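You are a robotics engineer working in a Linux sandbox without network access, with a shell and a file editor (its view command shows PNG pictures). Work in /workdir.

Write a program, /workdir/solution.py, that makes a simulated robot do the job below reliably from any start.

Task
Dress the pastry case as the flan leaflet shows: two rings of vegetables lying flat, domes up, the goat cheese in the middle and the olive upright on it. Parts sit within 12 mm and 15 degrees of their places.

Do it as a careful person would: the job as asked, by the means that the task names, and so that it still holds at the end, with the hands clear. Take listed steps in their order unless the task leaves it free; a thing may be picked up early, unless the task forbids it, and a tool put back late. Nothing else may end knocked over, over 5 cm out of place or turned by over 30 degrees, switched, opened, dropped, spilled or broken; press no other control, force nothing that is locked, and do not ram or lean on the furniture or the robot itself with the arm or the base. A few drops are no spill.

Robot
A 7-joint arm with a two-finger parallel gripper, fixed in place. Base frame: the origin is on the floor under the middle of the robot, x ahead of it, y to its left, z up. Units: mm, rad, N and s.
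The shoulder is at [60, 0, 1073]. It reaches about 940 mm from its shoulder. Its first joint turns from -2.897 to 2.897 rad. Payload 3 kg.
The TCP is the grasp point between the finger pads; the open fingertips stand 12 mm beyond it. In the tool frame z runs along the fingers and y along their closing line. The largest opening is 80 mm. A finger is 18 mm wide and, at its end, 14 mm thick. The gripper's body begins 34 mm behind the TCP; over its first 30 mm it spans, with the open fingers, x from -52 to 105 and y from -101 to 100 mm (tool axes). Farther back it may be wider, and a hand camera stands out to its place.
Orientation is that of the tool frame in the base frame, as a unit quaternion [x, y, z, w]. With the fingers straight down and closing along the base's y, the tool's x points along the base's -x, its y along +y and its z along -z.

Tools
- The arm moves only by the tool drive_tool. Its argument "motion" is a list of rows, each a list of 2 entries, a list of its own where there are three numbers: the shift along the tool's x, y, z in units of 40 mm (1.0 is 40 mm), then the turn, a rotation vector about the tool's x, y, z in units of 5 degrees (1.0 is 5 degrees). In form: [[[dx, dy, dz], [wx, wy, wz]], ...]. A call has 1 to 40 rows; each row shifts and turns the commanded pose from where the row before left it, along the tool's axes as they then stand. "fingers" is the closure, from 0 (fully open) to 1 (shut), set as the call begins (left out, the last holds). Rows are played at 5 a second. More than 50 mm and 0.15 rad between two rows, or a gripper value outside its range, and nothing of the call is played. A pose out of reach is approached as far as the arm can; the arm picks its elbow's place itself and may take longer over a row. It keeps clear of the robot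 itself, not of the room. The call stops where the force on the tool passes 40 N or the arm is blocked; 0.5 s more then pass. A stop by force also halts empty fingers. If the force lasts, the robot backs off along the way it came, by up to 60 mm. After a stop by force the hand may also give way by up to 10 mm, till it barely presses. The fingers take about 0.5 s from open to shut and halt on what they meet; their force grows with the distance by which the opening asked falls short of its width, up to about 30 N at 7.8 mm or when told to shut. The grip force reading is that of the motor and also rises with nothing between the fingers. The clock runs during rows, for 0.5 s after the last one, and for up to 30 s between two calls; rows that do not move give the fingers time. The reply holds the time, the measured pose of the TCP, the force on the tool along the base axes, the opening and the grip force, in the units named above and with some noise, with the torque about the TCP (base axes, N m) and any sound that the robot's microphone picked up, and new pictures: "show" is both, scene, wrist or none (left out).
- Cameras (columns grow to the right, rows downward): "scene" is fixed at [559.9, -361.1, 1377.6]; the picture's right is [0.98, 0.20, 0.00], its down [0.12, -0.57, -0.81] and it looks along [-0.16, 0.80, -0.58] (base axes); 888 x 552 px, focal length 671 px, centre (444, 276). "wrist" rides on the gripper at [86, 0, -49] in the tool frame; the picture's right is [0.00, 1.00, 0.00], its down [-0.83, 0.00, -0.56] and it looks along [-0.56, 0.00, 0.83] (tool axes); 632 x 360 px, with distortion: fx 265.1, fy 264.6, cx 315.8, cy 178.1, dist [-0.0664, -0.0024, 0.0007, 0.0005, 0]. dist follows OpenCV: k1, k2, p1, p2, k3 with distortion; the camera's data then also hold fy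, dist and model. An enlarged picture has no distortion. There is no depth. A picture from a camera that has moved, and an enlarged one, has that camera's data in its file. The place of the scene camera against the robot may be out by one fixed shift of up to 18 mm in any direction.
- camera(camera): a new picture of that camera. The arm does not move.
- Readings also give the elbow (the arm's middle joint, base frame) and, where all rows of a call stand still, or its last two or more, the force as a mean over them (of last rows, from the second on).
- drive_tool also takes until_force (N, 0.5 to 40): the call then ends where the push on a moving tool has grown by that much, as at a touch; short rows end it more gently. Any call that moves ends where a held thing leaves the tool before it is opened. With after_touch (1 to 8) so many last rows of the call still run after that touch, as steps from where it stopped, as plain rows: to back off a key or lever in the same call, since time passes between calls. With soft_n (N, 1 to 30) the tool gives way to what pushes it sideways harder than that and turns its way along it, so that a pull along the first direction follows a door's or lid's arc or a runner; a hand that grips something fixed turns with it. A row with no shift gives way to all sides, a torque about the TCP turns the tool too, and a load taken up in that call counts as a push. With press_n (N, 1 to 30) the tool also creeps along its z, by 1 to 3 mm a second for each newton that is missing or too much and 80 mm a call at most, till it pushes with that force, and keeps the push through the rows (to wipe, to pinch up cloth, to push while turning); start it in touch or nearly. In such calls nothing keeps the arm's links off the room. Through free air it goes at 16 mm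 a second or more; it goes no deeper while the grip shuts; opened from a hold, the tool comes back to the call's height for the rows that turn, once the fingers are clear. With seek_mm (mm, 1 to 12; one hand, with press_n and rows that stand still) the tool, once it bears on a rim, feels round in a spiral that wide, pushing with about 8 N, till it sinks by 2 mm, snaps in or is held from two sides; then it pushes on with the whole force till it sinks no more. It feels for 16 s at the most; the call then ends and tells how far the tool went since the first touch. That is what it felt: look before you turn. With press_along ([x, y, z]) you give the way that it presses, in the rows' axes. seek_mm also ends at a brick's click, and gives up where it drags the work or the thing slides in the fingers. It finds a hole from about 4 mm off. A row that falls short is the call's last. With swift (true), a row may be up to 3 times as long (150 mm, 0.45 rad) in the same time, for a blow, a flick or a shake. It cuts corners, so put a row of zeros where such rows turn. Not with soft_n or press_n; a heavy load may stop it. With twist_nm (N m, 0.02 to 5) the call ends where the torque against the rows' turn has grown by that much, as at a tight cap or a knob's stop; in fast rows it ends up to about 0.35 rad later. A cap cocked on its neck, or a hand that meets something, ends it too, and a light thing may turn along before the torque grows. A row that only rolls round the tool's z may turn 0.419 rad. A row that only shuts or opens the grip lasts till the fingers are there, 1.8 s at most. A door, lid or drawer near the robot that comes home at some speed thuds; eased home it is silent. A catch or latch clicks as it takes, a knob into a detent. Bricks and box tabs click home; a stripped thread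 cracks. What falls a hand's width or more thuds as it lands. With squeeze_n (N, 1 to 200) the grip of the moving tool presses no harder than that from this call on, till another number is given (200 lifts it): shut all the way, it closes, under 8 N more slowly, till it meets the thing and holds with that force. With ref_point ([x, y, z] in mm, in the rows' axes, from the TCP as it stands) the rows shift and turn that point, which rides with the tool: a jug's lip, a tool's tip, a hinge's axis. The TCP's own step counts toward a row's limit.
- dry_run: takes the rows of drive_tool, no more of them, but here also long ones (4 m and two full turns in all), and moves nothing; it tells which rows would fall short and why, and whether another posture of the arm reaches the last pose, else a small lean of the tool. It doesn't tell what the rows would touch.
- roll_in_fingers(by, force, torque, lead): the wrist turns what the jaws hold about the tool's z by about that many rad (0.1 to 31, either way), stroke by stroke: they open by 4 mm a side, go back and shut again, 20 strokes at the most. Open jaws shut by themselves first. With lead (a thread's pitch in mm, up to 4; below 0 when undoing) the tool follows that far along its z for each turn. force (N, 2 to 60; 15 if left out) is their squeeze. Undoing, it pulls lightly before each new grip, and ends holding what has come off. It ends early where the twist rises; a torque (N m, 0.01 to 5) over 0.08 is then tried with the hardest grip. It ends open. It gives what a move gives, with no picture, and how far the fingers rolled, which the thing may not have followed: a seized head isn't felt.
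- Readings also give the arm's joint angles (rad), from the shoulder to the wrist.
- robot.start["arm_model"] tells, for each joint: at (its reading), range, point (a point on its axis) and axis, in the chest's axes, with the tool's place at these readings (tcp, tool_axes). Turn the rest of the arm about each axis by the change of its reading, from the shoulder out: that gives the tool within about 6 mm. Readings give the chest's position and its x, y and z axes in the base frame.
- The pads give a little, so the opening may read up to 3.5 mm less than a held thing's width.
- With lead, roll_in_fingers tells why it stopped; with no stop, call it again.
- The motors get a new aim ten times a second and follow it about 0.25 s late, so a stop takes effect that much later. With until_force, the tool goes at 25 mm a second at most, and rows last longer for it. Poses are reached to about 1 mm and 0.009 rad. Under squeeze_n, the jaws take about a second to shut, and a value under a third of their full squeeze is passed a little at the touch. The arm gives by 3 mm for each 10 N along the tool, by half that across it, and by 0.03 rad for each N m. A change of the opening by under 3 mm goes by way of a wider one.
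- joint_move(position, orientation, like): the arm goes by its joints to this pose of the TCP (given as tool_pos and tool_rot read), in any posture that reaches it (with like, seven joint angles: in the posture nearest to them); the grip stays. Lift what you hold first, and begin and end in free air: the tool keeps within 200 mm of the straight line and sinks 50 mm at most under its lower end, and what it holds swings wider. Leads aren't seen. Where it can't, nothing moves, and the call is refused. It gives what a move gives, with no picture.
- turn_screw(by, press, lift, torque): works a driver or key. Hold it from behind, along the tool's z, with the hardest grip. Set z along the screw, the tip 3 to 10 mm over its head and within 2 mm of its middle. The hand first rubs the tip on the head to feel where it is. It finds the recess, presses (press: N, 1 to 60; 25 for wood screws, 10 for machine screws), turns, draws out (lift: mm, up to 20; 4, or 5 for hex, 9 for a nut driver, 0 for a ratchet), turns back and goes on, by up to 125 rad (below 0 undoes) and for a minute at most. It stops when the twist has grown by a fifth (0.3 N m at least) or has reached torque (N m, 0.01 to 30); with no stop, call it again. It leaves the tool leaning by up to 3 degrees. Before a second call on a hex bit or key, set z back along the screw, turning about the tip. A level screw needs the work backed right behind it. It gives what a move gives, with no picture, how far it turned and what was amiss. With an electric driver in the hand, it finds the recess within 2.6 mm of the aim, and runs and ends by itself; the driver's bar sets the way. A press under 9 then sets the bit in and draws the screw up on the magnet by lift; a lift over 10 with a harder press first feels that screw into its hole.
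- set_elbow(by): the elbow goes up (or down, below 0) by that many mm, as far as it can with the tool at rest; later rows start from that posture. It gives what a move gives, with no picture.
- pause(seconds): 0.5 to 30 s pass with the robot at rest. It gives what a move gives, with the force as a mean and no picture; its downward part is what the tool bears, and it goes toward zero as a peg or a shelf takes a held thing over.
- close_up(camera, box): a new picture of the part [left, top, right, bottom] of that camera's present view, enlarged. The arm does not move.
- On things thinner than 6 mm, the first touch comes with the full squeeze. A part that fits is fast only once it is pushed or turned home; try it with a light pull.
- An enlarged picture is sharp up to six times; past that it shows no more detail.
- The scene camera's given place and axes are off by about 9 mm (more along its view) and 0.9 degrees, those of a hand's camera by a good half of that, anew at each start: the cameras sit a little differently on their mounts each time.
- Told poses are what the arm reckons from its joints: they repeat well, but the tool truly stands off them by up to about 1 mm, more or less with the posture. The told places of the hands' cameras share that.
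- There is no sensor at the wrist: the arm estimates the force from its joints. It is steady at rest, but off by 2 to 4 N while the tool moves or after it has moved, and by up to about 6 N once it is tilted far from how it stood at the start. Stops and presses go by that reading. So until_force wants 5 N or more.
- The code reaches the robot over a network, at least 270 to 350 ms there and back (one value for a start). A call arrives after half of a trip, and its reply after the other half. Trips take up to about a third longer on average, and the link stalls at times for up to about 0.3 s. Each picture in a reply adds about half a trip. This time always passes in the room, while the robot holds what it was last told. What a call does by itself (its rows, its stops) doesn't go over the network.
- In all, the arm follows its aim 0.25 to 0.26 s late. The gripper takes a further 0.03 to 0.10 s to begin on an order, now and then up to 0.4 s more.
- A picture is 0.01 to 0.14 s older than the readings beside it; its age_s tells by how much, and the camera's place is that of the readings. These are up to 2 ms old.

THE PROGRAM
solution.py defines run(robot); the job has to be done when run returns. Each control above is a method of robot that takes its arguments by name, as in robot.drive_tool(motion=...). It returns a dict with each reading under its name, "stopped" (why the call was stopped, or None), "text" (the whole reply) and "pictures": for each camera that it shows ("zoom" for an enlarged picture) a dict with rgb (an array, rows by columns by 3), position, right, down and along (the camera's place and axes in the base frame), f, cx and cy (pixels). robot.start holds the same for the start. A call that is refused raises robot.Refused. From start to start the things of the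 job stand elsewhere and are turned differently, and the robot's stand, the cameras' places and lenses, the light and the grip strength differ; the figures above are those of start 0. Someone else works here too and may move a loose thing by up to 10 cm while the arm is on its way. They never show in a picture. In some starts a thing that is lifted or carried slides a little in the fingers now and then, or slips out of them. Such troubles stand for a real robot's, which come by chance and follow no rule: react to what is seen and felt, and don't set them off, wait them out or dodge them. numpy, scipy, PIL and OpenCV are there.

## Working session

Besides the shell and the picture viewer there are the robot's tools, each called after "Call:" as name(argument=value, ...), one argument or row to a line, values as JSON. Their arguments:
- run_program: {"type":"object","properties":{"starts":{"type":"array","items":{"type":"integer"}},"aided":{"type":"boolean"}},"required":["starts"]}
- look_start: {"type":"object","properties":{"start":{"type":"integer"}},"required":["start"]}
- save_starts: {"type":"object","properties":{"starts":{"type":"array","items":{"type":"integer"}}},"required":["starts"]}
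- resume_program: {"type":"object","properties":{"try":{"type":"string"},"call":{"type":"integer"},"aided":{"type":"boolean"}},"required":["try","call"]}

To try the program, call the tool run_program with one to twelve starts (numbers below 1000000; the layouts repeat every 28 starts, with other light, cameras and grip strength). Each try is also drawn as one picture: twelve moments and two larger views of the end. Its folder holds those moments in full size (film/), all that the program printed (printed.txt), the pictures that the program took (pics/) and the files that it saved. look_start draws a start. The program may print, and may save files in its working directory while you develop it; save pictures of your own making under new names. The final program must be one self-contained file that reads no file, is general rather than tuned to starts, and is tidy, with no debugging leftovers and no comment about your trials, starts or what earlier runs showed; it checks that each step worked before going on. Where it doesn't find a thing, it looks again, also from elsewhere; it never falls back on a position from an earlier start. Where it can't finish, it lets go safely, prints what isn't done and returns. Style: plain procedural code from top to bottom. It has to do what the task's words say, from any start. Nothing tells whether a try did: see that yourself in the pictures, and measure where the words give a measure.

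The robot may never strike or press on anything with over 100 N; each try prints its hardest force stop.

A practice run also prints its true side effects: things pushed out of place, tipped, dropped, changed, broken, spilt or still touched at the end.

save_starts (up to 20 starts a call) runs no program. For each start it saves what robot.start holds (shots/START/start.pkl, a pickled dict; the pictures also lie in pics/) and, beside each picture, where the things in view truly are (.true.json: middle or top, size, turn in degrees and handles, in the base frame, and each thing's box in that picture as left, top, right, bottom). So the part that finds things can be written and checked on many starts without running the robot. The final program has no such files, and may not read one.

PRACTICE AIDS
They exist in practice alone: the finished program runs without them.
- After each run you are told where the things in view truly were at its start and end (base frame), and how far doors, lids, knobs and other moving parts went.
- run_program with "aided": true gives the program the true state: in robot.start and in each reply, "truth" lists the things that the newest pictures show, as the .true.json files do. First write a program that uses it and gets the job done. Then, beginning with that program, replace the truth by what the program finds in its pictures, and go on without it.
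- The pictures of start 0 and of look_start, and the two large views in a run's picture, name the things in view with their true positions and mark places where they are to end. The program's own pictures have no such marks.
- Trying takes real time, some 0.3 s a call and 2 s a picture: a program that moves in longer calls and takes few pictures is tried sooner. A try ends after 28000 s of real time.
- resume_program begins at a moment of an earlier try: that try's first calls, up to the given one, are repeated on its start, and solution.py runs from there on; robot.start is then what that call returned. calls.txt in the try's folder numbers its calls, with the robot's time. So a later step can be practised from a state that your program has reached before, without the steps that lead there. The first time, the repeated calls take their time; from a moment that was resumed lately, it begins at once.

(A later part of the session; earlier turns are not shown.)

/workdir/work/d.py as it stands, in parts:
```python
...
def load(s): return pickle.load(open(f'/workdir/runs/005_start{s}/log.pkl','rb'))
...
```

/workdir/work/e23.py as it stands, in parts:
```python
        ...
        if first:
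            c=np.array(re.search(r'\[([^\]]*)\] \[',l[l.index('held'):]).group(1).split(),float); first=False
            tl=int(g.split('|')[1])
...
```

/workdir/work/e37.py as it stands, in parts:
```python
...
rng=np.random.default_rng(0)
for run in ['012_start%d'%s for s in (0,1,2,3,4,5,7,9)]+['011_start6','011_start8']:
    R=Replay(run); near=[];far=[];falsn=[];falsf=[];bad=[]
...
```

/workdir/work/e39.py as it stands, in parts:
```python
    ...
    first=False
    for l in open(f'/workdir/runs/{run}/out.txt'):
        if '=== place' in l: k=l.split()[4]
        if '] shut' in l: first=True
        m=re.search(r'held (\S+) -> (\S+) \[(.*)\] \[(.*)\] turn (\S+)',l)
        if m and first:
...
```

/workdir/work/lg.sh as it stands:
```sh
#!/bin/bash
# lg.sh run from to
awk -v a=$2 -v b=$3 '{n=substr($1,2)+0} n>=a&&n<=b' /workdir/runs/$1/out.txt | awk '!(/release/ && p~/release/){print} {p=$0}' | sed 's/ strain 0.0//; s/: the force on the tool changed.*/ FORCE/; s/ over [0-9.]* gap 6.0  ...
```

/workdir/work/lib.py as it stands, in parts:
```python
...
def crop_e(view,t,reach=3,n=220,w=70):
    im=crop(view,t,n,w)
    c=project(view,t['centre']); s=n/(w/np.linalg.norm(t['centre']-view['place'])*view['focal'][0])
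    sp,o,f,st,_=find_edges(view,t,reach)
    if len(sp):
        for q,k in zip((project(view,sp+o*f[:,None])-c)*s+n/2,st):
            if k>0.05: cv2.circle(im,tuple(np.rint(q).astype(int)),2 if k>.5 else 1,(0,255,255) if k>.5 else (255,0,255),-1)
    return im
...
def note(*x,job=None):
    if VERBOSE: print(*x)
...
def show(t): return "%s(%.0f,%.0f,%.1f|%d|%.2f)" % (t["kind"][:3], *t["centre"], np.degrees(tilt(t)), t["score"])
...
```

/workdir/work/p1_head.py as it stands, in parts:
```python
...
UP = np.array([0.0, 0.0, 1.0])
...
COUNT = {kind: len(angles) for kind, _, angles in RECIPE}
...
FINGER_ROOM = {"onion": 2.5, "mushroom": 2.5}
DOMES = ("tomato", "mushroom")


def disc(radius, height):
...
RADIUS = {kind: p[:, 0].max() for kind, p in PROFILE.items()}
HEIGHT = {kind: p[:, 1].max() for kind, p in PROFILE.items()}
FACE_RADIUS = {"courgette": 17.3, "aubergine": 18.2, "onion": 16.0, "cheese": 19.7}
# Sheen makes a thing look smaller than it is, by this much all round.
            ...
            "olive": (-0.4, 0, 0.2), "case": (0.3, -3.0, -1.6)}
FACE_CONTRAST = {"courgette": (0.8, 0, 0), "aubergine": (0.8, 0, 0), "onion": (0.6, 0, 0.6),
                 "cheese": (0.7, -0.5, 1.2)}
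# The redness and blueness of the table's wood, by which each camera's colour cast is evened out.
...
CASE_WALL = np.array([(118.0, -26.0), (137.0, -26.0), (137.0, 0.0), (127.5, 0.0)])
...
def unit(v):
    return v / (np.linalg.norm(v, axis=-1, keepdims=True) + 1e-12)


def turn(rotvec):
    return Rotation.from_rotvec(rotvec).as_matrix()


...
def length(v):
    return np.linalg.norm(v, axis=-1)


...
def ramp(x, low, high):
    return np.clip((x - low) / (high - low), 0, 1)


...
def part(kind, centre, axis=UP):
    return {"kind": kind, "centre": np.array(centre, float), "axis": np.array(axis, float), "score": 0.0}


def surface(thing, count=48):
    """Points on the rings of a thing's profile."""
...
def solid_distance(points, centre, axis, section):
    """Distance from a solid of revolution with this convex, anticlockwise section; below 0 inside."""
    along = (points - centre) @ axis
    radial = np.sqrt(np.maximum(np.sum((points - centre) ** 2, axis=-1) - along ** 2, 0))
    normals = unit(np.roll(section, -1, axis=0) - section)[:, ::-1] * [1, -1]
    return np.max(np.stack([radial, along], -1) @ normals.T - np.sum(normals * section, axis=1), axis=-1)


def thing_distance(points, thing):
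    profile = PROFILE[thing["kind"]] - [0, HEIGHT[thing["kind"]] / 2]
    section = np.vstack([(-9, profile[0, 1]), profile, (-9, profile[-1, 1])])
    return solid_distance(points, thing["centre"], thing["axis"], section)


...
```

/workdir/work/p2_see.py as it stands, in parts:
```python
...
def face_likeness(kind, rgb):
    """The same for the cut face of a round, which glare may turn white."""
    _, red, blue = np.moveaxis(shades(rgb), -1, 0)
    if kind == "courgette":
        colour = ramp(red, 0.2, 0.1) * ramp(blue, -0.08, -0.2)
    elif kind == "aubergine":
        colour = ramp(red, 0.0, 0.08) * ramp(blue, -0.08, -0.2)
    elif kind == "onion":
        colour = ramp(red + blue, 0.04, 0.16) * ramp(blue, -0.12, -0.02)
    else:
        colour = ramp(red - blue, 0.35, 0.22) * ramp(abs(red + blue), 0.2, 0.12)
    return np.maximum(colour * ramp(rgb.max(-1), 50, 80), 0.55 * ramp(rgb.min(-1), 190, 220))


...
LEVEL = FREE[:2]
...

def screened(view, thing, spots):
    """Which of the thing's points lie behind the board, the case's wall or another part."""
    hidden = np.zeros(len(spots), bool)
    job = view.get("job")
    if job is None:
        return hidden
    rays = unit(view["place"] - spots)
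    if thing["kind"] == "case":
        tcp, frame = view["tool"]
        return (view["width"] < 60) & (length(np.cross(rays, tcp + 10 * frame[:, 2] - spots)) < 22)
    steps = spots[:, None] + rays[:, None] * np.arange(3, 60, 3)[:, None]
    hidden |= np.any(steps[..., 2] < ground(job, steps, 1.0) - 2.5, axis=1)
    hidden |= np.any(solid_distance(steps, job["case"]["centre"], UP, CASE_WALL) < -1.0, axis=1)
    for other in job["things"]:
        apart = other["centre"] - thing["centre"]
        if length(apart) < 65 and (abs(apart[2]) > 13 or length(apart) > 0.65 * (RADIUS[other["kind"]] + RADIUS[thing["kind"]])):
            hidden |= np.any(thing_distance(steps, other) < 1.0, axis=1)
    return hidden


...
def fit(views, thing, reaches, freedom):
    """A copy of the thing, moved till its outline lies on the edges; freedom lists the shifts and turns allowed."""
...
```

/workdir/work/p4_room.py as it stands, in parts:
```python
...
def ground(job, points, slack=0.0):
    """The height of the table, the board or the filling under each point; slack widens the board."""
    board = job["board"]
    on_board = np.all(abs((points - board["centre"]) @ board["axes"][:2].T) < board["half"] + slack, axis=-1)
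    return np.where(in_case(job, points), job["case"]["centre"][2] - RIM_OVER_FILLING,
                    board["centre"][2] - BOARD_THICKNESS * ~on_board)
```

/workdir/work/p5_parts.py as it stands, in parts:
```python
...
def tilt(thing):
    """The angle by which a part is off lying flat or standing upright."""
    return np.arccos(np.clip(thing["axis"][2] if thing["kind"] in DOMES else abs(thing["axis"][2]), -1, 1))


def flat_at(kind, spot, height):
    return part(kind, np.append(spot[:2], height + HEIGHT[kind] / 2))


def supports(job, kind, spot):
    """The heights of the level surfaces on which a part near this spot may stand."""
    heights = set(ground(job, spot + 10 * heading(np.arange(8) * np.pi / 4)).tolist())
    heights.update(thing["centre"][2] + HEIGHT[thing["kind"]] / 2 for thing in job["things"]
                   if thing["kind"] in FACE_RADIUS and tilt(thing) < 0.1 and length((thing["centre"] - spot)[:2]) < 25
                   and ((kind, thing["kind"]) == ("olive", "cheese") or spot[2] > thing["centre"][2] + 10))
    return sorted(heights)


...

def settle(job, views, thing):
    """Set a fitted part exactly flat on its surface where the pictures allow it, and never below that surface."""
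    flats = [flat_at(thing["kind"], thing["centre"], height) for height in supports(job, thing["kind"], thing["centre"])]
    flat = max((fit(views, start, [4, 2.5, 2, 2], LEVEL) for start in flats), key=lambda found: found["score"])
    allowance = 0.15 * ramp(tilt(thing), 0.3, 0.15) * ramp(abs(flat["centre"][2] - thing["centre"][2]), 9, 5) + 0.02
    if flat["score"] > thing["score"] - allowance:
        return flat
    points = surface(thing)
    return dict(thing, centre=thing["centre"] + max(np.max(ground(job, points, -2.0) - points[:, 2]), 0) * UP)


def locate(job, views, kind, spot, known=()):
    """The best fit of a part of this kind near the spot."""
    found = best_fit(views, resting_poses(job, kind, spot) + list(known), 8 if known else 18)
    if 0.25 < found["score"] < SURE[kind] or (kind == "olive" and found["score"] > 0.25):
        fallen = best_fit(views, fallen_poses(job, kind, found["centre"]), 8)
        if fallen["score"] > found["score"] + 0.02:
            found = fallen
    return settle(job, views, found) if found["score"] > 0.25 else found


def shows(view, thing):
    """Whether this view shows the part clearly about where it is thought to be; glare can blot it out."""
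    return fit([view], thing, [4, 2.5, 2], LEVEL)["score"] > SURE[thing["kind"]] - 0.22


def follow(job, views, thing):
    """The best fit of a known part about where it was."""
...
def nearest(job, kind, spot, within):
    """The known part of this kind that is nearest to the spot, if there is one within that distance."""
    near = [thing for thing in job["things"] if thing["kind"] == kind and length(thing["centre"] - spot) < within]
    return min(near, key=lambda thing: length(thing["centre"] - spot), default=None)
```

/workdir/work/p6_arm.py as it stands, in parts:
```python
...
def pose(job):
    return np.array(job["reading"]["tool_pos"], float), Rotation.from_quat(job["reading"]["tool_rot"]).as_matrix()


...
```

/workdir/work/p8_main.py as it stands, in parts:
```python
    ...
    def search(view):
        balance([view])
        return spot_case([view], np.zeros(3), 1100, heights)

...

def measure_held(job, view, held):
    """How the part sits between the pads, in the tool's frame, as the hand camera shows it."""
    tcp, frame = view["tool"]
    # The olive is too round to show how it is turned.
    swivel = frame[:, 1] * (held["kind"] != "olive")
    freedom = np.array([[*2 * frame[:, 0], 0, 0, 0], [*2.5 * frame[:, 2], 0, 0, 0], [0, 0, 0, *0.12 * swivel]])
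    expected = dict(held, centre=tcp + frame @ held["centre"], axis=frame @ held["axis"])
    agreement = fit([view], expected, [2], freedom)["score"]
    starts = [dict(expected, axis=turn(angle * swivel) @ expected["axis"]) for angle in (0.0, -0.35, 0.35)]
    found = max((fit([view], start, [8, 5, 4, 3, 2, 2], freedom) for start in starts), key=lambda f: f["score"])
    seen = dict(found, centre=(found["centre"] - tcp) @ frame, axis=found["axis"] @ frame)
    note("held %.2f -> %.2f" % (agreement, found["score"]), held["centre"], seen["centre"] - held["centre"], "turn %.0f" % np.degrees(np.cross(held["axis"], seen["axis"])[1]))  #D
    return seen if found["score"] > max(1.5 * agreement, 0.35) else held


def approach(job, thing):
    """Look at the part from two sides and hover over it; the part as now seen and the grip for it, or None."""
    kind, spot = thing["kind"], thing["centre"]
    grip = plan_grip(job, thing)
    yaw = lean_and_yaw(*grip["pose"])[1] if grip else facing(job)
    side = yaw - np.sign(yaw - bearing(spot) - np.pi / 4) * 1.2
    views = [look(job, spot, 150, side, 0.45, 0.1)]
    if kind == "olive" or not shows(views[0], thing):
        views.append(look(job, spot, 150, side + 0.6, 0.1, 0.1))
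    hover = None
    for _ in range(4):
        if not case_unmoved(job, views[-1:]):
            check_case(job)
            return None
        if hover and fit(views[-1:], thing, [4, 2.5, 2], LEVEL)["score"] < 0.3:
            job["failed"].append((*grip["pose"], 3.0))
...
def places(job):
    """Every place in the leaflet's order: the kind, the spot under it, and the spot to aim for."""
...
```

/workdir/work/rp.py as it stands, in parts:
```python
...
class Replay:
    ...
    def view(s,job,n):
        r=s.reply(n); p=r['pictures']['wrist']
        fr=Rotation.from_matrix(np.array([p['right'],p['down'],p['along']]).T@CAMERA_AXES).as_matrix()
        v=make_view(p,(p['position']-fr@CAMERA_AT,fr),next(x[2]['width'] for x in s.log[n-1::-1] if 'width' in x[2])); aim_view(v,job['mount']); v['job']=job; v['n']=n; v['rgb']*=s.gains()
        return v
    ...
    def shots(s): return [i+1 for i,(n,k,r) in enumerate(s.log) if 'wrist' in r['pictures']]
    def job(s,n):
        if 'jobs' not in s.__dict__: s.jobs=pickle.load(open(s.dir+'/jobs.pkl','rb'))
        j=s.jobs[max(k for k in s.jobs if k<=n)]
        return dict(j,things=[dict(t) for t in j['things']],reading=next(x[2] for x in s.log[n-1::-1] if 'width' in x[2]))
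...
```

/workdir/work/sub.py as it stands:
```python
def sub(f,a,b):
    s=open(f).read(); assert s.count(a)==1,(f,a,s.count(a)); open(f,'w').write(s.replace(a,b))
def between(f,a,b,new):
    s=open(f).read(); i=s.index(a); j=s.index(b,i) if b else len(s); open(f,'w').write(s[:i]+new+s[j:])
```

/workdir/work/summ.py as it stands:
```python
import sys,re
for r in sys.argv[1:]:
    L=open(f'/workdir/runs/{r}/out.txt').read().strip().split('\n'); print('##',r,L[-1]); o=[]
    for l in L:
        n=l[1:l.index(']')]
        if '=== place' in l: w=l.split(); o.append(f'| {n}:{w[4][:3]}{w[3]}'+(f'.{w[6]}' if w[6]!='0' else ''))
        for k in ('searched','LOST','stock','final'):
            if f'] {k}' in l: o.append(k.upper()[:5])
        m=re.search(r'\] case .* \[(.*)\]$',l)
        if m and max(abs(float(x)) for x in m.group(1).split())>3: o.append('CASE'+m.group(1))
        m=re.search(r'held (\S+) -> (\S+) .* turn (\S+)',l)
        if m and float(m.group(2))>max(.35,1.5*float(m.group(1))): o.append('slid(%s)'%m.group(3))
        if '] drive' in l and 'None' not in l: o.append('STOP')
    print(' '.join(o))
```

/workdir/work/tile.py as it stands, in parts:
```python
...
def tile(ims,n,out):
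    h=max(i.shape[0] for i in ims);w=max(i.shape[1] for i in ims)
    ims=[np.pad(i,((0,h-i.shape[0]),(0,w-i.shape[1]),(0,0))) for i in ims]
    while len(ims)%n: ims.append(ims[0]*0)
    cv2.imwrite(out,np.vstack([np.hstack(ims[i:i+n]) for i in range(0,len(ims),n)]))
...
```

```bash
cd /workdir/work; cat > e40.py <<'E'
# what was known about the redone place at a redo
from rp import *
import sys
ims=[]
for a in sys.argv[1:]:
    s,n,i=map(int,a.split(':')); R=Replay('012_start%d'%s); job=R.job(n); k,foot,aim=places(job)[i]
    t=nearest(job,k,foot,40); print(a,k,t and (show(t),(t['centre']-foot),length(t['centre']-foot-HEIGHT[k]/2*UP)))
    t=t or flat_at(k,foot,foot[2])
    sh=[m for m in R.shots() if n-3<=m<=n+4][:4]
    row=[crop_e(R.view(job,m),t,3,220,90) for m in sh]
    ims+=row+[np.zeros_like(row[0])]*(4-len(row))
tile(ims,8,'t.png')
E
python summ.py 012_start{2,3,5,7,4}
```

```text
## 012_start2 [440] cpu 111.310247195
STOCK STOCK | 39:tom0 | 57:tom1 | 75:tom2 slid(-6) | 93:tom3 | 111:cou4 | 129:cou5 | 147:cou6 | 165:cou7 | 183:aub8 | 201:aub9 | 219:aub9.1 | 237:aub10 | 255:aub11 | 273:oni12 | 293:oni13 slid(-2) | 313:oni14 slid(-2) | 331:mus15 | 349:mus16 | 369:mus17 slid(-8) | 389:che18 | 409:oli19 FINAL
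## 012_start3 [513] cpu 142.88721628899998
STOCK STOCK | 39:tom0 | 57:tom1 | 75:tom2 slid(-3) | 95:tom3 slid(9) | 115:cou4 | 133:cou5 | 151:cou6 | 169:cou7 | 187:aub8 | 205:aub9 | 225:aub10 | 243:aub11 | 263:oni12 slid(-2) | 283:oni13 | 303:oni14 | 323:mus15 | 343:mus16 | 363:mus17 slid(3) | 383:che18 | 401:mus15.1 | 421:oni13.1 slid(-2) | 441:oni13.2 slid(-2) STOP | 461:oni13.3 STOCK | 484:oli19 FINAL
## 012_start5 [436] cpu 111.655561546
STOCK STOCK | 39:tom0 | 57:tom1 | 75:tom2 | 93:tom3 | 97:tom3.1 | 115:cou4 | 133:cou5 | 151:cou6 | 169:cou7 | 187:aub8 | 205:aub9 | 223:aub10 slid(-1) | 241:aub11 | 259:oni12 slid(-2) | 279:oni13 slid(-2) STOP | 297:oni14 slid(-2) STOP | 315:mus15 | 335:mus16 | 353:mus16.1 | 371:mus17 | 389:che18 | 407:oli19 FINAL
## 012_start7 [469] cpu 119.463019168
STOCK STOCK | 39:tom0 | 57:tom1 | 75:tom2 STOP LOST SEARC | 94:tom2.1 | 112:tom3 | 132:cou4 | 150:cou5 | 168:cou6 | 186:cou7 | 204:aub8 slid(1) | 222:aub9 | 240:aub10 | 258:aub11 | 276:oni12 | 294:oni13 | 314:oni13.1 | 336:oni14 | 340:oni14.1 | 360:mus15 | 380:mus16 | 400:mus17 | 420:che18 | 440:oli19 FINAL
## 012_start4 [785] cpu 242.933483376
STOCK STOCK | 39:tom0 STOP LOST SEARC | 60:tom0.1 | 78:tom1 | 110:tom2 | 128:tom3 | 146:cou4 slid(-1) CASE11.8  7.9  0.  CASE14.7 -1.2  0.  CASE14.5 -0.6  0.  CASE14.3 -1.2  0.  | 195:cou5 | 213:cou6 | 231:cou7 | 249:aub8 | 297:aub9 CASE13.3 -3.   0.  | 327:aub10 | 381:aub11 | 399:oni12 CASE14.1 -2.1  0.  CASE14.  -2.4  0.  CASE13.7 -1.4  0.  | 459:oni13 slid(1) STOP | 485:oni14 | 505:mus15 slid(-2) CASE13.5 -4.2  0.  CASE14.2 -1.5  0.  STOP LOST SEARC | 552:mus15.1 slid(-2) CASE14.1 -4.2  0.  CASE14.2 -3.3  0.  CASE14.3 -4.   0.  CASE13.7 -4.7  0.  | 614:oni13.1 slid(-1) STOP | 640:mus16 slid(-1) | 684:mus17 slid(-2) | 706:che18 slid(1) | 728:oli19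 | 752:oli19.1 FINAL
```

```bash
cd /workdir/work; rm -f t.png; python e40.py 2:219:9 3:401:15 3:421:13 3:441:13 3:461:13 5:353:16 7:314:13 4:752:19; ./lg.sh 012_start7 336 342; ./lg.sh 012_start3 383 462 | grep -v '] case\|] grip'
```

```text
2:219:9 aubergine None
3:401:15 mushroom ('mus(497,367,780.5|0|0.71)', array([ 9.74, -1.51,  8.98]), np.float64(9.860551449785204))
3:421:13 onion ('oni(393,393,783.9|14|0.81)', array([ 0.51, -0.69, 12.36]), np.float64(3.9500385034785346))
3:441:13 onion ('oni(394,394,783.3|12|0.83)', array([ 1.7 ,  0.37, 11.74]), np.float64(3.677819470131173))
3:461:13 onion ('oni(393,393,783.7|13|0.87)', array([ 1.14, -1.18, 12.13]), np.float64(3.985638450457303))
5:353:16 mushroom None
7:314:13 onion ('oni(245,468,782.5|10|0.83)', array([-2.61,  2.9 , 11.34]), np.float64(4.826980081286906))
4:752:19 olive None
[336] in case 2 | 20
[336] === place 14 onion try 0 clock 671.7
[336] grip oni(453,89,770.2|0|0.80) cost -4.8 yaw -15 lean 0
[338] grip oni(453,89,770.2|0|0.91) cost -6.0 yaw 0 lean 0
[340] === place 14 onion try 1 clock 682.0
[340] grip oni(502,105,770.6|0|0.80) cost -4.8 yaw 0 lean 0
[342] grip oni(501,105,770.6|0|0.92) cost -6.0 yaw 15 lean 0
[383] in case 2 | 20
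[383] === place 18 cheese try 0 clock 751.5
[391] shut 38.9 3.6 [1.8, -3.2, -1.1]
[393] held 0.56 -> 0.60 [-0.8  0.  12.5] [ 0.8  0.  -0.4] turn 0
[393] release cost -8.4 gap 2.4 room 3.0 miss 2.8 lift 0.0 flat -0 slant 0 yaw 45 lean 0
[395] held 0.57 -> 0.59 [-0.8  0.  12.5] [ 0.7  0.  -0.6] turn -1
[396] down [ 0.1  0.6 -0.1] [2.6, -2.6, -2.0] 38.9
[401] in case 1 | 20
[401] === place 15 mushroom try 1 clock 787.5
[409] shut 32.0 3.8 [2.9, -2.6, -0.8]
[411] held 0.82 -> 0.87 [-0.1 -0.   6.3] [ 0.9  0.  -0.5] turn -1
[411] release cost -9.5 gap 2.9 room 3.0 miss 2.0 lift 0.0 flat 0 slant 0 yaw -10 lean 0
[413] held 0.88 -> 0.91 [-0.1 -0.   6.3] [ 1.  -0.  -0.6] turn -2
[414] down [-0.1 -0.3 -0.4] [1.5, -1.8, -1.8] 32.0
[421] in case 2 | oni(393,393,783.9|14|0.81) 20
[421] === place 13 onion try 1 clock 825.8
[429] shut 33.6 3.4 [2.0, -2.5, -0.8]
[431] held 0.42 -> 0.75 [-0.   0.  12.4] [ 3.7 -0.  -2.4] turn -2
[431] release cost -11.6 gap 4.3 room 3.0 miss 0.0 lift 0.0 flat 2 slant 0 yaw 10 lean 2
[433] held 0.84 -> 0.83 [ 3.6 -0.   9.9] [ 1.  -0.  -0.8] turn 0
[434] down [-0.   0.5  0.6] [1.7, -1.4, 0.1] 33.6
[441] in case 2 | oni(394,394,783.3|12|0.83) 20
[441] === place 13 onion try 2 clock 865.7
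[449] shut 33.6 3.5 [1.0, -2.4, -1.0]
[451] held 0.42 -> 0.79 [ 0.3 -0.  12.5] [ 3.5  0.  -2. ] turn -2
[451] release cost -11.9 gap 4.6 room 3.0 miss 0.0 lift 0.0 flat 2 slant 0 yaw -10 lean 2
[453] held 0.72 -> 0.73 [ 3.8  0.  10.5] [ 1.1  0.  -0.7] turn 0
[454] drive 7 [-0.4 -0.2  0.8] stopped in row 7 FORCE
[454] down [-0.4 -0.2  0.8] [1.4, -1.7, 0.1] 33.6
[461] in case 2 | cou(417,286,782.6|8|0.93) oni(393,393,783.7|13|0.87) 20
[461] === place 13 onion try 3 clock 906.6
```

View /workdir/work/t.png

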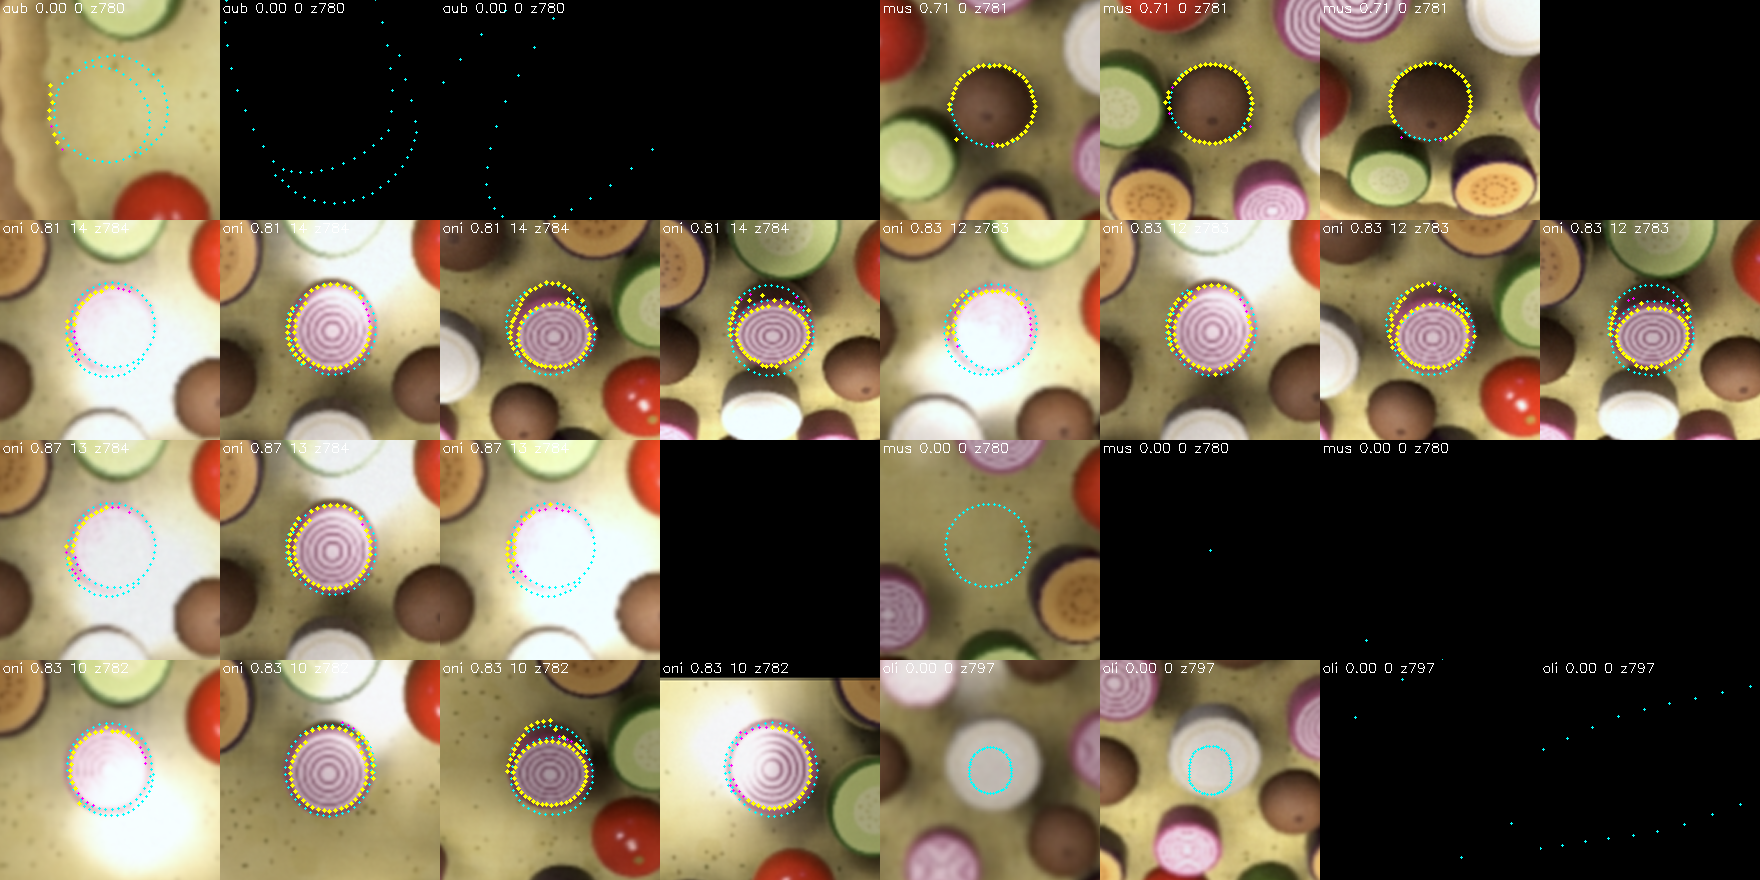

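```bash
cd /workdir/work; python - <<'E'
from sub import *
sub('p2_see.py','''    for other in job["things"]:
        apart = other["centre"] - thing["centre"]
        if length(apart) < 65 and (abs(apart[2]) > 13 or length(apart) > 0.65 * (RADIUS[other["kind"]] + RADIUS[thing["kind"]])):
            hidden |= np.any(thing_distance(steps, other) < 1.0, axis=1)
''','''    for other in neighbours(job, thing):
        hidden |= np.any(thing_distance(steps, other) < 1.0, axis=1)
''')
sub('p2_see.py','''def screened(view''','''def neighbours(job, thing):
    """The known parts near this one, leaving out an earlier sighting of itself."""
    def beside(other):
        apart = other["centre"] - thing["centre"]
        distinct = abs(apart[2]) > 13 or length(apart) > 0.65 * (RADIUS[other["kind"]] + RADIUS[thing["kind"]])
        return distinct and length(apart) < 65

    return list(filter(beside, job["things"]))


def screened(view''')
between('p5_parts.py','def settle(','def locate(','''def propped(job, thing):
    """Whether the part touches anything that could keep it from lying flat."""
    points = surface(thing)
    gaps = [solid_distance(points, job["case"]["centre"], UP, CASE_WALL)]
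    gaps += [thing_distance(points, other) for other in neighbours(job, thing)]
    return np.min(gaps) < 2.5 or np.ptp([ground(job, points, slack) for slack in (-2.0, 2.0)]) > 0


def settle(job, views, thing):
    """Set a fitted part exactly flat on its surface where the pictures allow it, and never below that surface."""
    flats = [flat_at(thing["kind"], thing["centre"], height) for height in supports(job, thing["kind"], thing["centre"])]
    flat = max((fit(views, start, [4, 2.5, 2, 2], LEVEL) for start in flats), key=lambda found: found["score"])
    allowance = 0.15 * ramp(tilt(thing), 0.3, 0.15) if propped(job, thing) else 0.35 * ramp(tilt(thing), 0.5, 0.3)
    if flat["score"] > thing["score"] - 0.02 - allowance * ramp(abs(flat["centre"][2] - thing["centre"][2]), 9, 5):
        return flat
    points = surface(thing)
    return dict(thing, centre=thing["centre"] + max(np.max(ground(job, points, -2.0) - points[:, 2]), 0) * UP)


''')
between('p8_main.py','def measure_held(','def approach(','''def measure_held(job, view, held):
    """How the part sits between the pads, in the tool's frame, as the hand camera shows it."""
    tcp, frame = view["tool"]
    # The olive is too round to show how it is turned.
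    swivel = frame[:, 1] * (held["kind"] != "olive")
    freedom = np.array([[*2 * frame[:, 0], 0, 0, 0], [*2.5 * frame[:, 2], 0, 0, 0], [0, 0, 0, *0.12 * swivel]])
    expected = dict(held, centre=tcp + frame @ held["centre"], axis=frame @ held["axis"])
    sight = unit(expected["centre"] - view["place"])
    agreement = fit([view], expected, [3, 2, 2], np.array([[*2.2 * sight, 0, 0, 0]]))["score"]
    starts = [dict(expected, axis=turn(angle * swivel) @ expected["axis"]) for angle in (0.0, -0.35, 0.35)]
    found = max((fit([view], start, [8, 5, 4, 3, 2, 2], freedom) for start in starts), key=lambda f: f["score"])
    # One picture tells little about the distance along the line of sight.
    centre = found["centre"] - 0.7 * sight * (sight @ (found["centre"] - expected["centre"]))
    seen = dict(found, centre=(centre - tcp) @ frame, axis=found["axis"] @ frame)
    note("held %.2f -> %.2f" % (agreement, found["score"]), held["centre"], seen["centre"] - held["centre"], "turn %.0f" % np.degrees(np.cross(held["axis"], seen["axis"])[1]))  #D
    return seen if found["score"] > max(1.5 * agreement, 0.35) else held


''')
E
cat > e41.py <<'E'
# in-hand fits of flat-picked parts in run 012
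from rp import *
import re,sys,lib,io,contextlib
D={}
for s in (0,1,2,3,4,5,7,9):
  R=Replay('012_start%d'%s); L=open(R.dir+'/out.txt').read().split('\n')
  for i,l in enumerate(L):
    if '] grip' in l: g=l
    if '] shut' in l: first=True; ns=int(l[1:l.index(']')])
    if '] held' in l and first:
        first=False
        n=int(l[1:l.index(']')]); k=[k for k in COUNT if k[:3]==g.split()[2][:3]][0]
        if int(g.split('|')[1])>1: continue
        job=R.job(n); job['things']=[]; v=R.view(job,n); tcp,fr=v['tool']
        c=np.array(re.search(r'\[([^\]]*)\] \[',l[l.index('held'):]).group(1).split(),float)
        ax=UP@Rotation.from_quat(R.log[ns-1][2]['tool_rot']).as_matrix()
        held=dict(part(k,c,unit(ax*[1,0,1])),span=40)
        for tag,h in (('true',held),('z3',dict(held,centre=held['centre']-[0,0,3])),('t15',dict(held,axis=turn([0,.26*(-1)**n,0])@held['axis']))):
            b=io.StringIO(); lib.VERBOSE=True
            with contextlib.redirect_stdout(b): measure_held(job,v,h)
            m=re.search(r'held (\S+) -> (\S+) \[(.*)\] \[(.*)\] turn (\S+)',b.getvalue()); d=[float(x) for x in m.group(4).split()]
            D.setdefault((k,tag),[]).append((d[0],d[2],abs(float(m.group(5))),float(m.group(2))/max(float(m.group(1)),.01)))
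np.set_printoptions(precision=1)
for k,x in sorted(D.items()):
    x=np.array(x); print(k,len(x),'median',np.median(x,0),'std',x.std(0)[:3],'ratio',np.round(np.percentile(x[:,3],[0,10,50,90,100]),2).tolist())
E
python e41.py
```

```text
('aubergine', 't15') 28 median [ 0.3 -0.4 14.   2.3] std [0.4 0.5 0.9] ratio [1.59, 1.84, 2.27, 3.66, 6.82]
('aubergine', 'true') 28 median [ 0.2 -0.3  0.   1.1] std [0.4 0.5 0.8] ratio [0.92, 0.98, 1.14, 1.48, 4.42]
('aubergine', 'z3') 28 median [1.3 1.8 0.  6.5] std [0.4 0.7 1.3] ratio [2.02, 3.81, 6.5, 13.66, 28.0]
('cheese', 't15') 5 median [-0.1  0.1 14.   2.4] std [0.5 0.4 1.5] ratio [1.56, 1.84, 2.38, 3.07, 3.5]
('cheese', 'true') 5 median [-0.1  0.1  1.   1.1] std [0.5 0.5 0.7] ratio [1.0, 1.0, 1.05, 1.52, 1.68]
('cheese', 'z3') 5 median [1.  2.2 1.  5.5] std [0.5 0.4 1. ] ratio [2.95, 3.87, 5.45, 10.07, 13.0]
('courgette', 't15') 26 median [ 0.4 -0.3 15.   2.4] std [0.4 0.4 0.6] ratio [1.8, 2.21, 2.37, 7.0, 10.38]
('courgette', 'true') 26 median [ 0.4 -0.3  1.   1.1] std [0.4 0.4 0.6] ratio [0.94, 1.01, 1.13, 1.21, 2.62]
('courgette', 'z3') 26 median [1.5 1.9 1.  9.8] std [0.3 0.5 0.6] ratio [1.66, 5.4, 9.79, 19.5, 28.0]
('mushroom', 't15') 23 median [-0.2 -0.4 14.   1.7] std [0.3 0.5 3.4] ratio [1.07, 1.34, 1.66, 2.67, 3.0]
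('mushroom', 'true') 23 median [-0.2 -0.4  3.   1.2] std [0.3 0.5 2.5] ratio [1.01, 1.04, 1.21, 1.68, 2.41]
('mushroom', 'z3') 23 median [1.  1.9 2.  8.5] std [0.3 0.5 1.7] ratio [2.2, 2.74, 8.45, 25.07, 36.5]
('olive', 't15') 9 median [ 0.  -0.2  0.   1.1] std [0.2 0.3 0. ] ratio [0.95, 0.96, 1.09, 1.32, 1.32]
('olive', 'true') 9 median [ 0.1 -0.   0.   1.1] std [0.3 0.3 0. ] ratio [0.88, 0.96, 1.12, 1.39, 1.43]
('olive', 'z3') 9 median [ 1.3  2.1  0.  13.2] std [0.3 0.4 0. ] ratio [2.61, 7.08, 13.25, 48.8, 60.0]
('onion', 't15') 25 median [ 0.5 -0.7 13.   1.8] std [0.4 0.7 1.3] ratio [1.34, 1.55, 1.79, 4.36, 6.25]
('onion', 'true') 25 median [ 0.5 -0.7  2.   1.3] std [0.4 0.7 0.9] ratio [1.04, 1.09, 1.28, 1.76, 2.11]
('onion', 'z3') 25 median [1.4 1.5 2.  5.2] std [0.4 0.4 0.5] ratio [2.32, 3.69, 5.18, 9.97, 12.43]
('tomato', 't15') 28 median [-0.1  0.  15.   1.7] std [0.3 0.6 3.7] ratio [1.22, 1.28, 1.67, 3.04, 4.38]
('tomato', 'true') 28 median [0.  0.1 3.5 1.1] std [0.3 0.7 2.3] ratio [1.0, 1.04, 1.12, 1.23, 1.71]
('tomato', 'z3') 28 median [1.1 2.2 3.  5.3] std [0.3 0.6 2.1] ratio [1.98, 2.27, 5.33, 10.97, 14.17]
```

```bash
cd /workdir/work; python summ.py 012_start{0,1,9}; for s in 0 1 2 3 4 5 7 9; do grep '] final' ../runs/012_start$s/out.txt | tail -1 | python -c "
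import sys,re
l=sys.stdin.read(); print(' '.join('%s%s'%(a,b) for a,b in re.findall(r'(\w{3})\([^)]*\) (\S+)',l)), re.findall(r'oli\([^)]*\)',l))"; done; grep -n -B12 -A8 LOST ../runs/012_start0/out.txt | cut -c1-170
```

```text
## 012_start0 [447] cpu 108.264458691
STOCK STOCK | 39:tom0 | 57:tom1 | 75:tom2 | 93:tom3 slid(3) | 113:cou4 | 131:cou5 | 149:cou6 | 167:cou7 | 185:aub8 | 203:aub9 | 223:aub10 | 241:aub11 slid(-0) | 259:oni12 slid(-2) | 277:oni13 slid(-2) | 297:oni14 slid(-1) | 317:mus15 | 335:mus16 | 355:mus17 | 373:che18 LOST SEARC | 396:che18.1 | 416:oli19 FINAL
## 012_start1 [424] cpu 115.253547574
STOCK STOCK | 39:tom0 | 57:tom1 | 75:tom2 | 93:tom3 slid(4) | 111:cou4 | 129:cou5 slid(1) | 147:cou6 slid(-0) | 165:cou7 | 183:aub8 | 201:aub9 | 219:aub10 slid(-1) | 239:aub11 | 257:oni12 | 275:oni13 | 293:oni14 | 313:mus15 | 333:mus16 | 353:mus17 | 371:che18 slid(4) slid(-5) | 393:oli19 FINAL
## 012_start9 [424] cpu 112.893551693
STOCK STOCK | 39:tom0 | 57:tom1 slid(10) | 77:tom2 | 95:tom3 slid(10) | 115:cou4 | 133:cou5 | 151:cou6 | 169:cou7 | 187:aub8 | 205:aub9 | 223:aub10 | 241:aub11 | 259:oni12 | 277:oni13 slid(-1) | 297:oni14 | 317:mus15 | 337:mus16 | 357:mus17 slid(-1) | 377:che18 | 395:oli19 FINAL
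tom1.3 tom1.3 tom1.3 tom1.4 cou3.1 cou2.3 cou2.1 cou1.0 aub6.3 aub5.5 aub6.3 aub7.2 oni5.4 oni2.4 oni2.5 mus1.2 mus2.8 mus2.6 che2.1 oli0.6 ['oli(494,500,798.3|0|0.94)']
tom0.7 tom1.8 tom0.5 tom0.7 cou3.5 cou2.4 cou0.9 cou2.4 aub6.4 aub5.3 aub7.7 aub7.8 oni1.5 oni3.3 oni2.2 mus5.1 mus2.4 mus3.5 che2.5 oli0.6 ['oli(403,489,798.0|0|0.96)']
tom0.9 tom0.7 tom2.1 tom0.6 cou3.1 cou1.8 cou3.2 cou2.3 aub6.1 aub5.2 aub5.3 aub5.9 oni4.4 oni1.3 oni1.9 mus4.3 mus2.3 mus3.1 che4.0 oli0.9 ['oli(511,381,797.2|0|0.95)']
tom1.0 tom2.0 tom0.2 tom2.8 cou1.6 cou3.4 cou4.0 cou2.5 aub4.8 aub7.2 aub7.6 aub4.7 oni1.0 oni1.0 oni4.0 mus4.6 mus2.8 mus5.2 che3.4 oli0.8 ['oli(440,381,797.5|0|0.94)']
tom0.5 tom0.7 tom3.6 tom1.1 cou2.9 cou2.5 cou2.3 cou1.3 aub6.5 aub6.9 aub5.4 aub5.1 oni2.5 oni1.6 oni1.0 mus3.7 mus3.8 mus3.4 che1.5 oli0.8 ['oli(509,381,796.8|0|0.96)']
tom1.9 tom1.4 tom0.3 tom1.1 cou2.7 cou2.6 cou2.3 cou2.1 aub6.1 aub5.3 aub6.2 aub6.8 oni1.5 oni0.9 oni2.5 mus1.8 mus3.6 mus3.1 che1.2 oli0.2 ['oli(402,417,797.3|0|0.95)']
tom1.3 tom1.0 tom0.8 tom0.9 cou2.8 cou1.8 cou2.0 cou2.4 aub5.4 aub5.6 aub7.0 aub6.1 oni1.4 oni3.1 oni0.6 mus2.8 mus2.2 mus2.8 che1.8 oli0.3 ['oli(296,452,797.1|0|0.94)']
tom0.1 tom2.5 tom0.8 tom2.1 cou1.5 cou1.3 cou3.1 cou3.2 aub4.9 aub7.2 aub7.8 aub4.9 oni1.1 oni2.7 oni4.1 mus4.0 mus2.2 mus3.6 che1.2 oli0.8 ['oli(369,381,797.3|0|0.95)']
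206-[363] shut 31.7 3.9 [1.7, -1.4, -0.3]
207-[365] held 0.82 -> 0.96 [-0.3 -0.   6. ] [0.2 0.  0.1] turn -4
208-[365] release cost -10.1 gap 3.8 room 3.0 miss 2.0 lift 0.0 flat 0 slant 0 yaw 40 lean 0 strain 0.0
209-[367] held 0.75 -> 0.90 [-0.3 -0.   6. ] [0.3 0.  0.2] turn -6
210-[368] down [-1.   0.8  0.5] [1.5, 0.1, -0.5] 31.5
211-[373] case cas(494,500,789.3|0|0.86) [-0.   0.1  0. ]
212-[373] in case 1 | 20
213-[373] === place 18 cheese try 0 clock 735.9
214-[373] grip che(814,322,769.1|30|0.76) cost 4.6 over 6.3 gap 6.0 open 6.0 yaw 201 lean 20 strain 0.6
215-[375] grip che(815,322,773.1|9|0.90) cost -0.5 over 5.4 gap 6.0 open 6.0 yaw 189 lean 16 strain 0.2
216-[377] grip che(814,323,774.6|16|0.75) cost -1.2 over 5.7 gap 6.0 open 6.0 yaw 182 lean 18 strain 0.0
217-[381] shut 22.3 2.9 [1.2, -1.2, 4.5]
218:[384] LOST OR MISSED [811.9 321.6 828.1] 80.0
219-[387] drive 10 [-0.9 -1.7  1.4] None
220-[388] case cas(494,500,789.3|0|0.79) [ 0.2 -0.5  0. ]
221-[390] in case 2 | 20
222-[396] searched [811.9 321.6 751.3] che(815,333,766.5|20|0.82) 20
223-[396] === place 18 cheese try 1 clock 789.1
224-[396] grip che(815,333,766.5|20|0.82) cost 2.3 over 4.8 gap 6.0 open 6.0 yaw 194 lean 26 strain 0.2
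225-[398] grip che(816,333,767.6|18|0.87) cost 0.5 over 4.5 gap 6.0 open 6.0 yaw 201 lean 13 strain 0.7
226-[400] grip che(815,333,766.7|20|0.84) cost 0.7 over 5.4 gap 6.0 open 6.0 yaw 197 lean 22 strain 0.3
```

```bash
cd /workdir/work; cat > e42.py <<'E'
from rp import *
R=Replay('012_start0'); job=R.job(373); t0=nearest(job,'cheese',np.array([814,322,769]),30); print(show(t0),t0['axis'])
V=[R.view(job,n) for n in (375,377)]; ims=[]
for vs in (V[:1],V):
    t=follow(job,vs,t0); print(show(t),t['axis']); ims+=[crop_e(v,t,3,300,80) for v in V]
ims+=[crop_e(v,t0,3,300,80) for v in V]
job=R.job(396); t0=nearest(job,'cheese',np.array([814,322,769]),30); ims+=[crop_e(R.view(job,n),t0,3,300,80) for n in (398,400)]
tile(ims,4,'t.png')
E
rm -f t.png; python e42.py; grep -i -A1 cheese ../shots/0/pics/000_scene.true.json | python -c "
import json
for t in json.load(open('../shots/0/pics/000_scene.true.json'))['things']+json.load(open('../shots/0/pics/000_wrist.true.json'))['things']:
    if 'cheese' in t['name']: print(t)"
```

```text
che(814,322,769.1|30|0.76) [0.35 0.36 0.86]
che(815,322,773.1|9|0.90) [ 0.16 -0.06  0.99]
che(813,322,769.5|28|0.75) [0.39 0.28 0.88]
```

View /workdir/work/t.png

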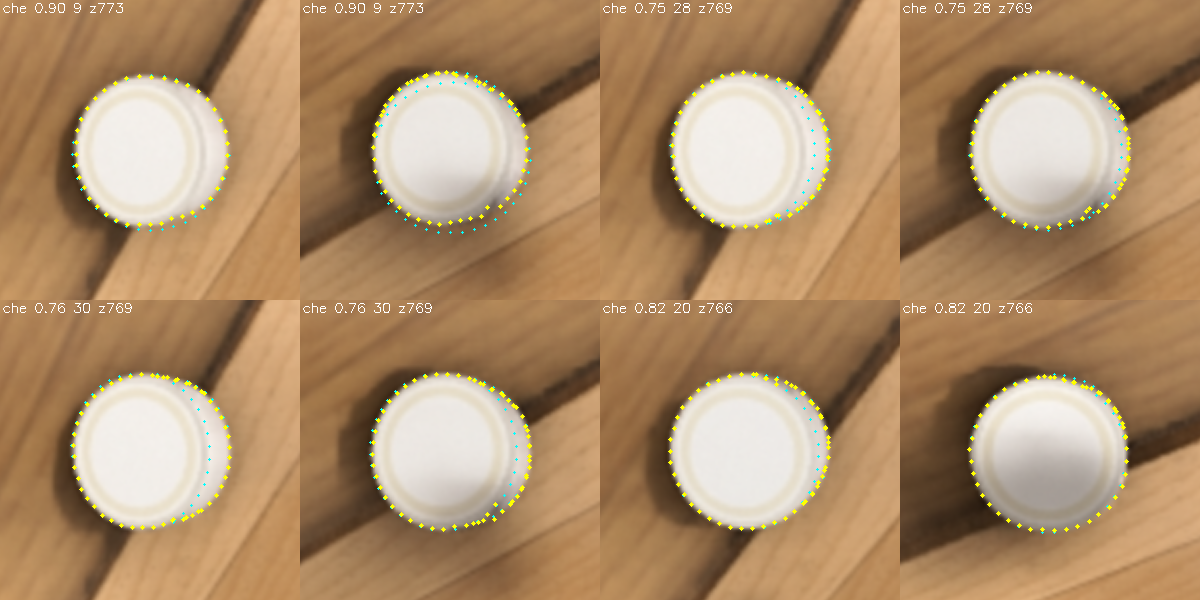

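```bash
cd /workdir/work; cat > e43.py <<'E'
from rp import *
import re
for run in ['012_start%d'%s for s in (0,1,2,3,4,5,7,9)]+['011_start6','011_start8']:
    R=Replay(run); L=open(R.dir+'/out.txt').read().split('\n')
    n0=[int(l[1:l.index(']')]) for l in L if '=== place 18' in l][0]; ns=[int(l[1:l.index(']')]) for l in L if '] shut' in l]; n1=min(n for n in ns if n>n0)
    job=R.job(n0); t0=[t for t in job['things'] if t['kind']=='cheese'][0]
    V=[R.view(job,n) for n in R.shots() if n0<n<n1]
    o=[show(t0)]
    t=t0
    for k in range(1,len(V)+1): t=follow(job,V[:k],t); o.append(show(t))
    jb=R.job(10000); tc=[t for t in jb['things'] if t['kind']=='cheese'][0]; W=[R.view(jb,n) for n in R.shots()[-4:]]
    print(run,*o,'| end',np.array([fit([w],tc,[4,2.5,2],LEVEL)['score'] for w in W]))
E
python e43.py; python - <<'E'
from sub import *
sub('p1_head.py',', "onion": 16.0, "cheese": 19.7}',', "onion": 16.0}')
sub('p1_head.py',''', "onion": (0.6, 0, 0.6),
                 "cheese": (0.7, -0.5, 1.2)}''',''', "onion": (0.6, 0, 0.6)}''')
sub('p2_see.py','''    elif kind == "onion":
        colour = ramp(red + blue, 0.04, 0.16) * ramp(blue, -0.12, -0.02)
    else:
        colour = ramp(red - blue, 0.35, 0.22) * ramp(abs(red + blue), 0.2, 0.12)
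''','''    else:
        colour = ramp(red + blue, 0.04, 0.16) * ramp(blue, -0.12, -0.02)
''')
sub('p5_parts.py','''if thing["kind"] in FACE_RADIUS and tilt''','''if thing["kind"] in ROUNDS and tilt''')
sub('p1_head.py','''DOMES = ("tomato", "mushroom")
''','''DOMES = ("tomato", "mushroom")
ROUNDS = ("courgette", "aubergine", "onion", "cheese")
''')
sub('p8_main.py','''    if kind == "olive" or not shows(views[0], thing):''','''    if kind in ("cheese", "olive") or not shows(views[0], thing):''')
E
echo; python e43.py; export OMP_NUM_THREADS=1; (python e19.py 0 > o1.txt 2>&1 &  python e19.py 1 > o2.txt 2>&1; wait); cat o1.txt o2.txt; python e41.py | grep cheese
```

```text
012_start0 che(814,322,769.1|30|0.76) che(815,322,773.1|9|0.90) che(814,323,774.6|16|0.75) | end [0.67 0.85 0.8  0.86]
012_start1 che(731,198,767.9|30|0.81) che(731,199,767.4|29|0.92) che(731,198,767.8|31|0.82) | end [0.62 0.77 0.72 0.82]
012_start2 che(800,238,770.0|0|0.88) che(800,238,770.0|0|0.88) che(800,238,770.0|0|0.83) | end [0.68 0.77 0.8  0.81]
012_start3 che(747,349,758.4|0|0.83) che(747,349,758.4|0|0.86) che(747,349,758.4|0|0.85) | end [0.71 0.85 0.86 0.75]
012_start4 che(791,376,757.9|0|0.81) che(791,376,757.9|0|0.81) che(791,376,757.9|0|0.82) | end [0.73 0.82 0.76 0.78]
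012_start5 che(698,79,764.7|19|0.91) che(699,79,764.6|18|0.88) che(699,79,765.0|18|0.88) | end [0.67 0.86 0.83 0.83]
012_start7 che(518,499,757.7|0|0.83) che(518,499,757.7|0|0.90) che(518,499,757.7|0|0.86) | end [0.62 0.9  0.69 0.82]
012_start9 che(559,281,769.9|0|0.83) che(559,281,769.9|0|0.90) che(558,281,769.9|0|0.84) | end [0.67 0.73 0.71 0.76]
011_start6 che(786,195,769.6|0|0.77) che(786,195,769.6|0|0.87) che(786,195,769.6|0|0.88) | end [0.82 0.79 0.78 0.66]
011_start8 che(630,316,769.7|0|0.88) che(629,315,769.7|0|0.90) che(629,315,769.7|0|0.85) | end [0.49 0.41 0.71 0.63]

012_start0 che(814,322,769.1|30|0.76) che(814,322,769.2|31|0.98) che(814,322,769.8|32|0.97) | end [0.53 0.84 0.89 0.84]
012_start1 che(731,198,767.9|30|0.81) che(731,199,767.1|28|0.90) che(731,198,768.6|26|0.80) | end [0.54 0.79 0.82 0.79]
012_start2 che(800,238,770.0|0|0.88) che(800,239,770.0|0|0.88) che(800,238,770.0|0|0.84) | end [0.55 0.74 0.87 0.76]
012_start3 che(747,349,758.4|0|0.83) che(747,349,758.4|0|0.94) che(747,350,758.4|0|0.86) | end [0.69 0.87 0.83 0.81]
012_start4 che(791,376,757.9|0|0.81) che(791,375,757.9|0|0.85) che(791,375,757.9|0|0.86) | end [0.73 0.84 0.77 0.82]
012_start5 che(698,79,764.7|19|0.91) che(698,79,766.1|18|0.92) che(699,79,765.4|18|0.91) | end [0.61 0.8  0.83 0.77]
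012_start7 che(518,499,757.7|0|0.83) che(518,499,757.7|0|0.95) che(518,499,757.7|0|0.85) | end [0.5  0.85 0.75 0.72]
012_start9 che(559,281,769.9|0|0.83) che(559,282,769.9|0|0.95) che(558,282,769.9|0|0.90) | end [0.71 0.76 0.8  0.74]
011_start6 che(786,195,769.6|0|0.77) che(786,195,769.6|0|0.91) che(786,195,769.6|0|0.91) | end [0.8  0.78 0.8  0.59]
011_start8 che(630,316,769.7|0|0.88) che(629,315,769.7|0|0.95) che(629,316,769.7|0|0.89) | end [0.4  0.34 0.76 0.51]
0 20 cpu 9 err max 2.8 mean 2.3 tom 0.91-0.98 cou 0.92-0.95 aub 0.83-0.91 oni 0.73-0.87 mus 0.91-0.98 che 0.89-0.89 oli 0.83-0.83 [29, 29, 30]
4 20 cpu 9 err max 1.6 mean 1.2 tom 0.93-0.97 cou 0.85-0.91 aub 0.76-0.81 oni 0.83-0.90 mus 0.95-0.97 che 0.75-0.75 oli 0.84-0.84 [33]
8 20 cpu 8 err max 1.6 mean 0.9 tom 0.89-0.94 cou 0.93-0.95 aub 0.83-0.96 oni 0.82-0.88 mus 0.78-0.96 che 0.81-0.81 oli 0.86-0.86 [25, 25, 17, 26]
10 20 cpu 6 err max 2.1 mean 1.7 tom 0.92-0.97 cou 0.87-0.95 aub 0.84-0.89 oni 0.82-0.87 mus 0.93-0.98 che 0.85-0.85 oli 0.84-0.84 [28, 19, 25]
13 20 cpu 8 err max 1.4 mean 1.1 tom 0.87-0.97 cou 0.93-0.94 aub 0.80-0.90 oni 0.86-0.90 mus 0.95-0.99 che 0.75-0.75 oli 0.91-0.91 [34]
3 20 cpu 13 err max 2.1 mean 1.6 tom 0.88-0.99 cou 0.90-0.91 aub 0.74-0.86 oni 0.86-0.91 mus 0.95-0.97 che 0.80-0.80 oli 0.83-0.83 [25, 30, 21]
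6 20 cpu 11 err max 1.4 mean 0.7 tom 0.93-0.96 cou 0.91-0.93 aub 0.81-0.87 oni 0.75-0.81 mus 0.94-0.97 che 0.71-0.71 oli 0.93-0.93 [89, 26, 17, 21, 24]
9 20 cpu 10 err max 1.8 mean 1.3 tom 0.93-0.98 cou 0.81-0.90 aub 0.78-0.85 oni 0.86-0.90 mus 0.97-0.98 che 0.79-0.79 oli 0.93-0.93 [18, 24]
12 20 cpu 8 err max 7.2 mean 2.0 tom 0.88-0.97 cou 0.90-0.93 aub 0.80-0.91 oni 0.83-0.87 mus 0.77-0.98 che 0.74-0.74 oli 0.93-0.93 [22, 3]
('cheese', 't15') 5 median [-0.2  0.  14.   2.2] std [0.5 0.3 3.2] ratio [1.46, 1.7, 2.16, 3.89, 4.11]
('cheese', 'true') 5 median [-0.1  0.   3.   1.2] std [0.5 0.3 1.2] ratio [1.18, 1.18, 1.21, 1.4, 1.53]
('cheese', 'z3') 5 median [1.  2.2 2.  6.1] std [0.5 0.3 0.7] ratio [3.27, 3.84, 6.13, 21.32, 31.33]
```

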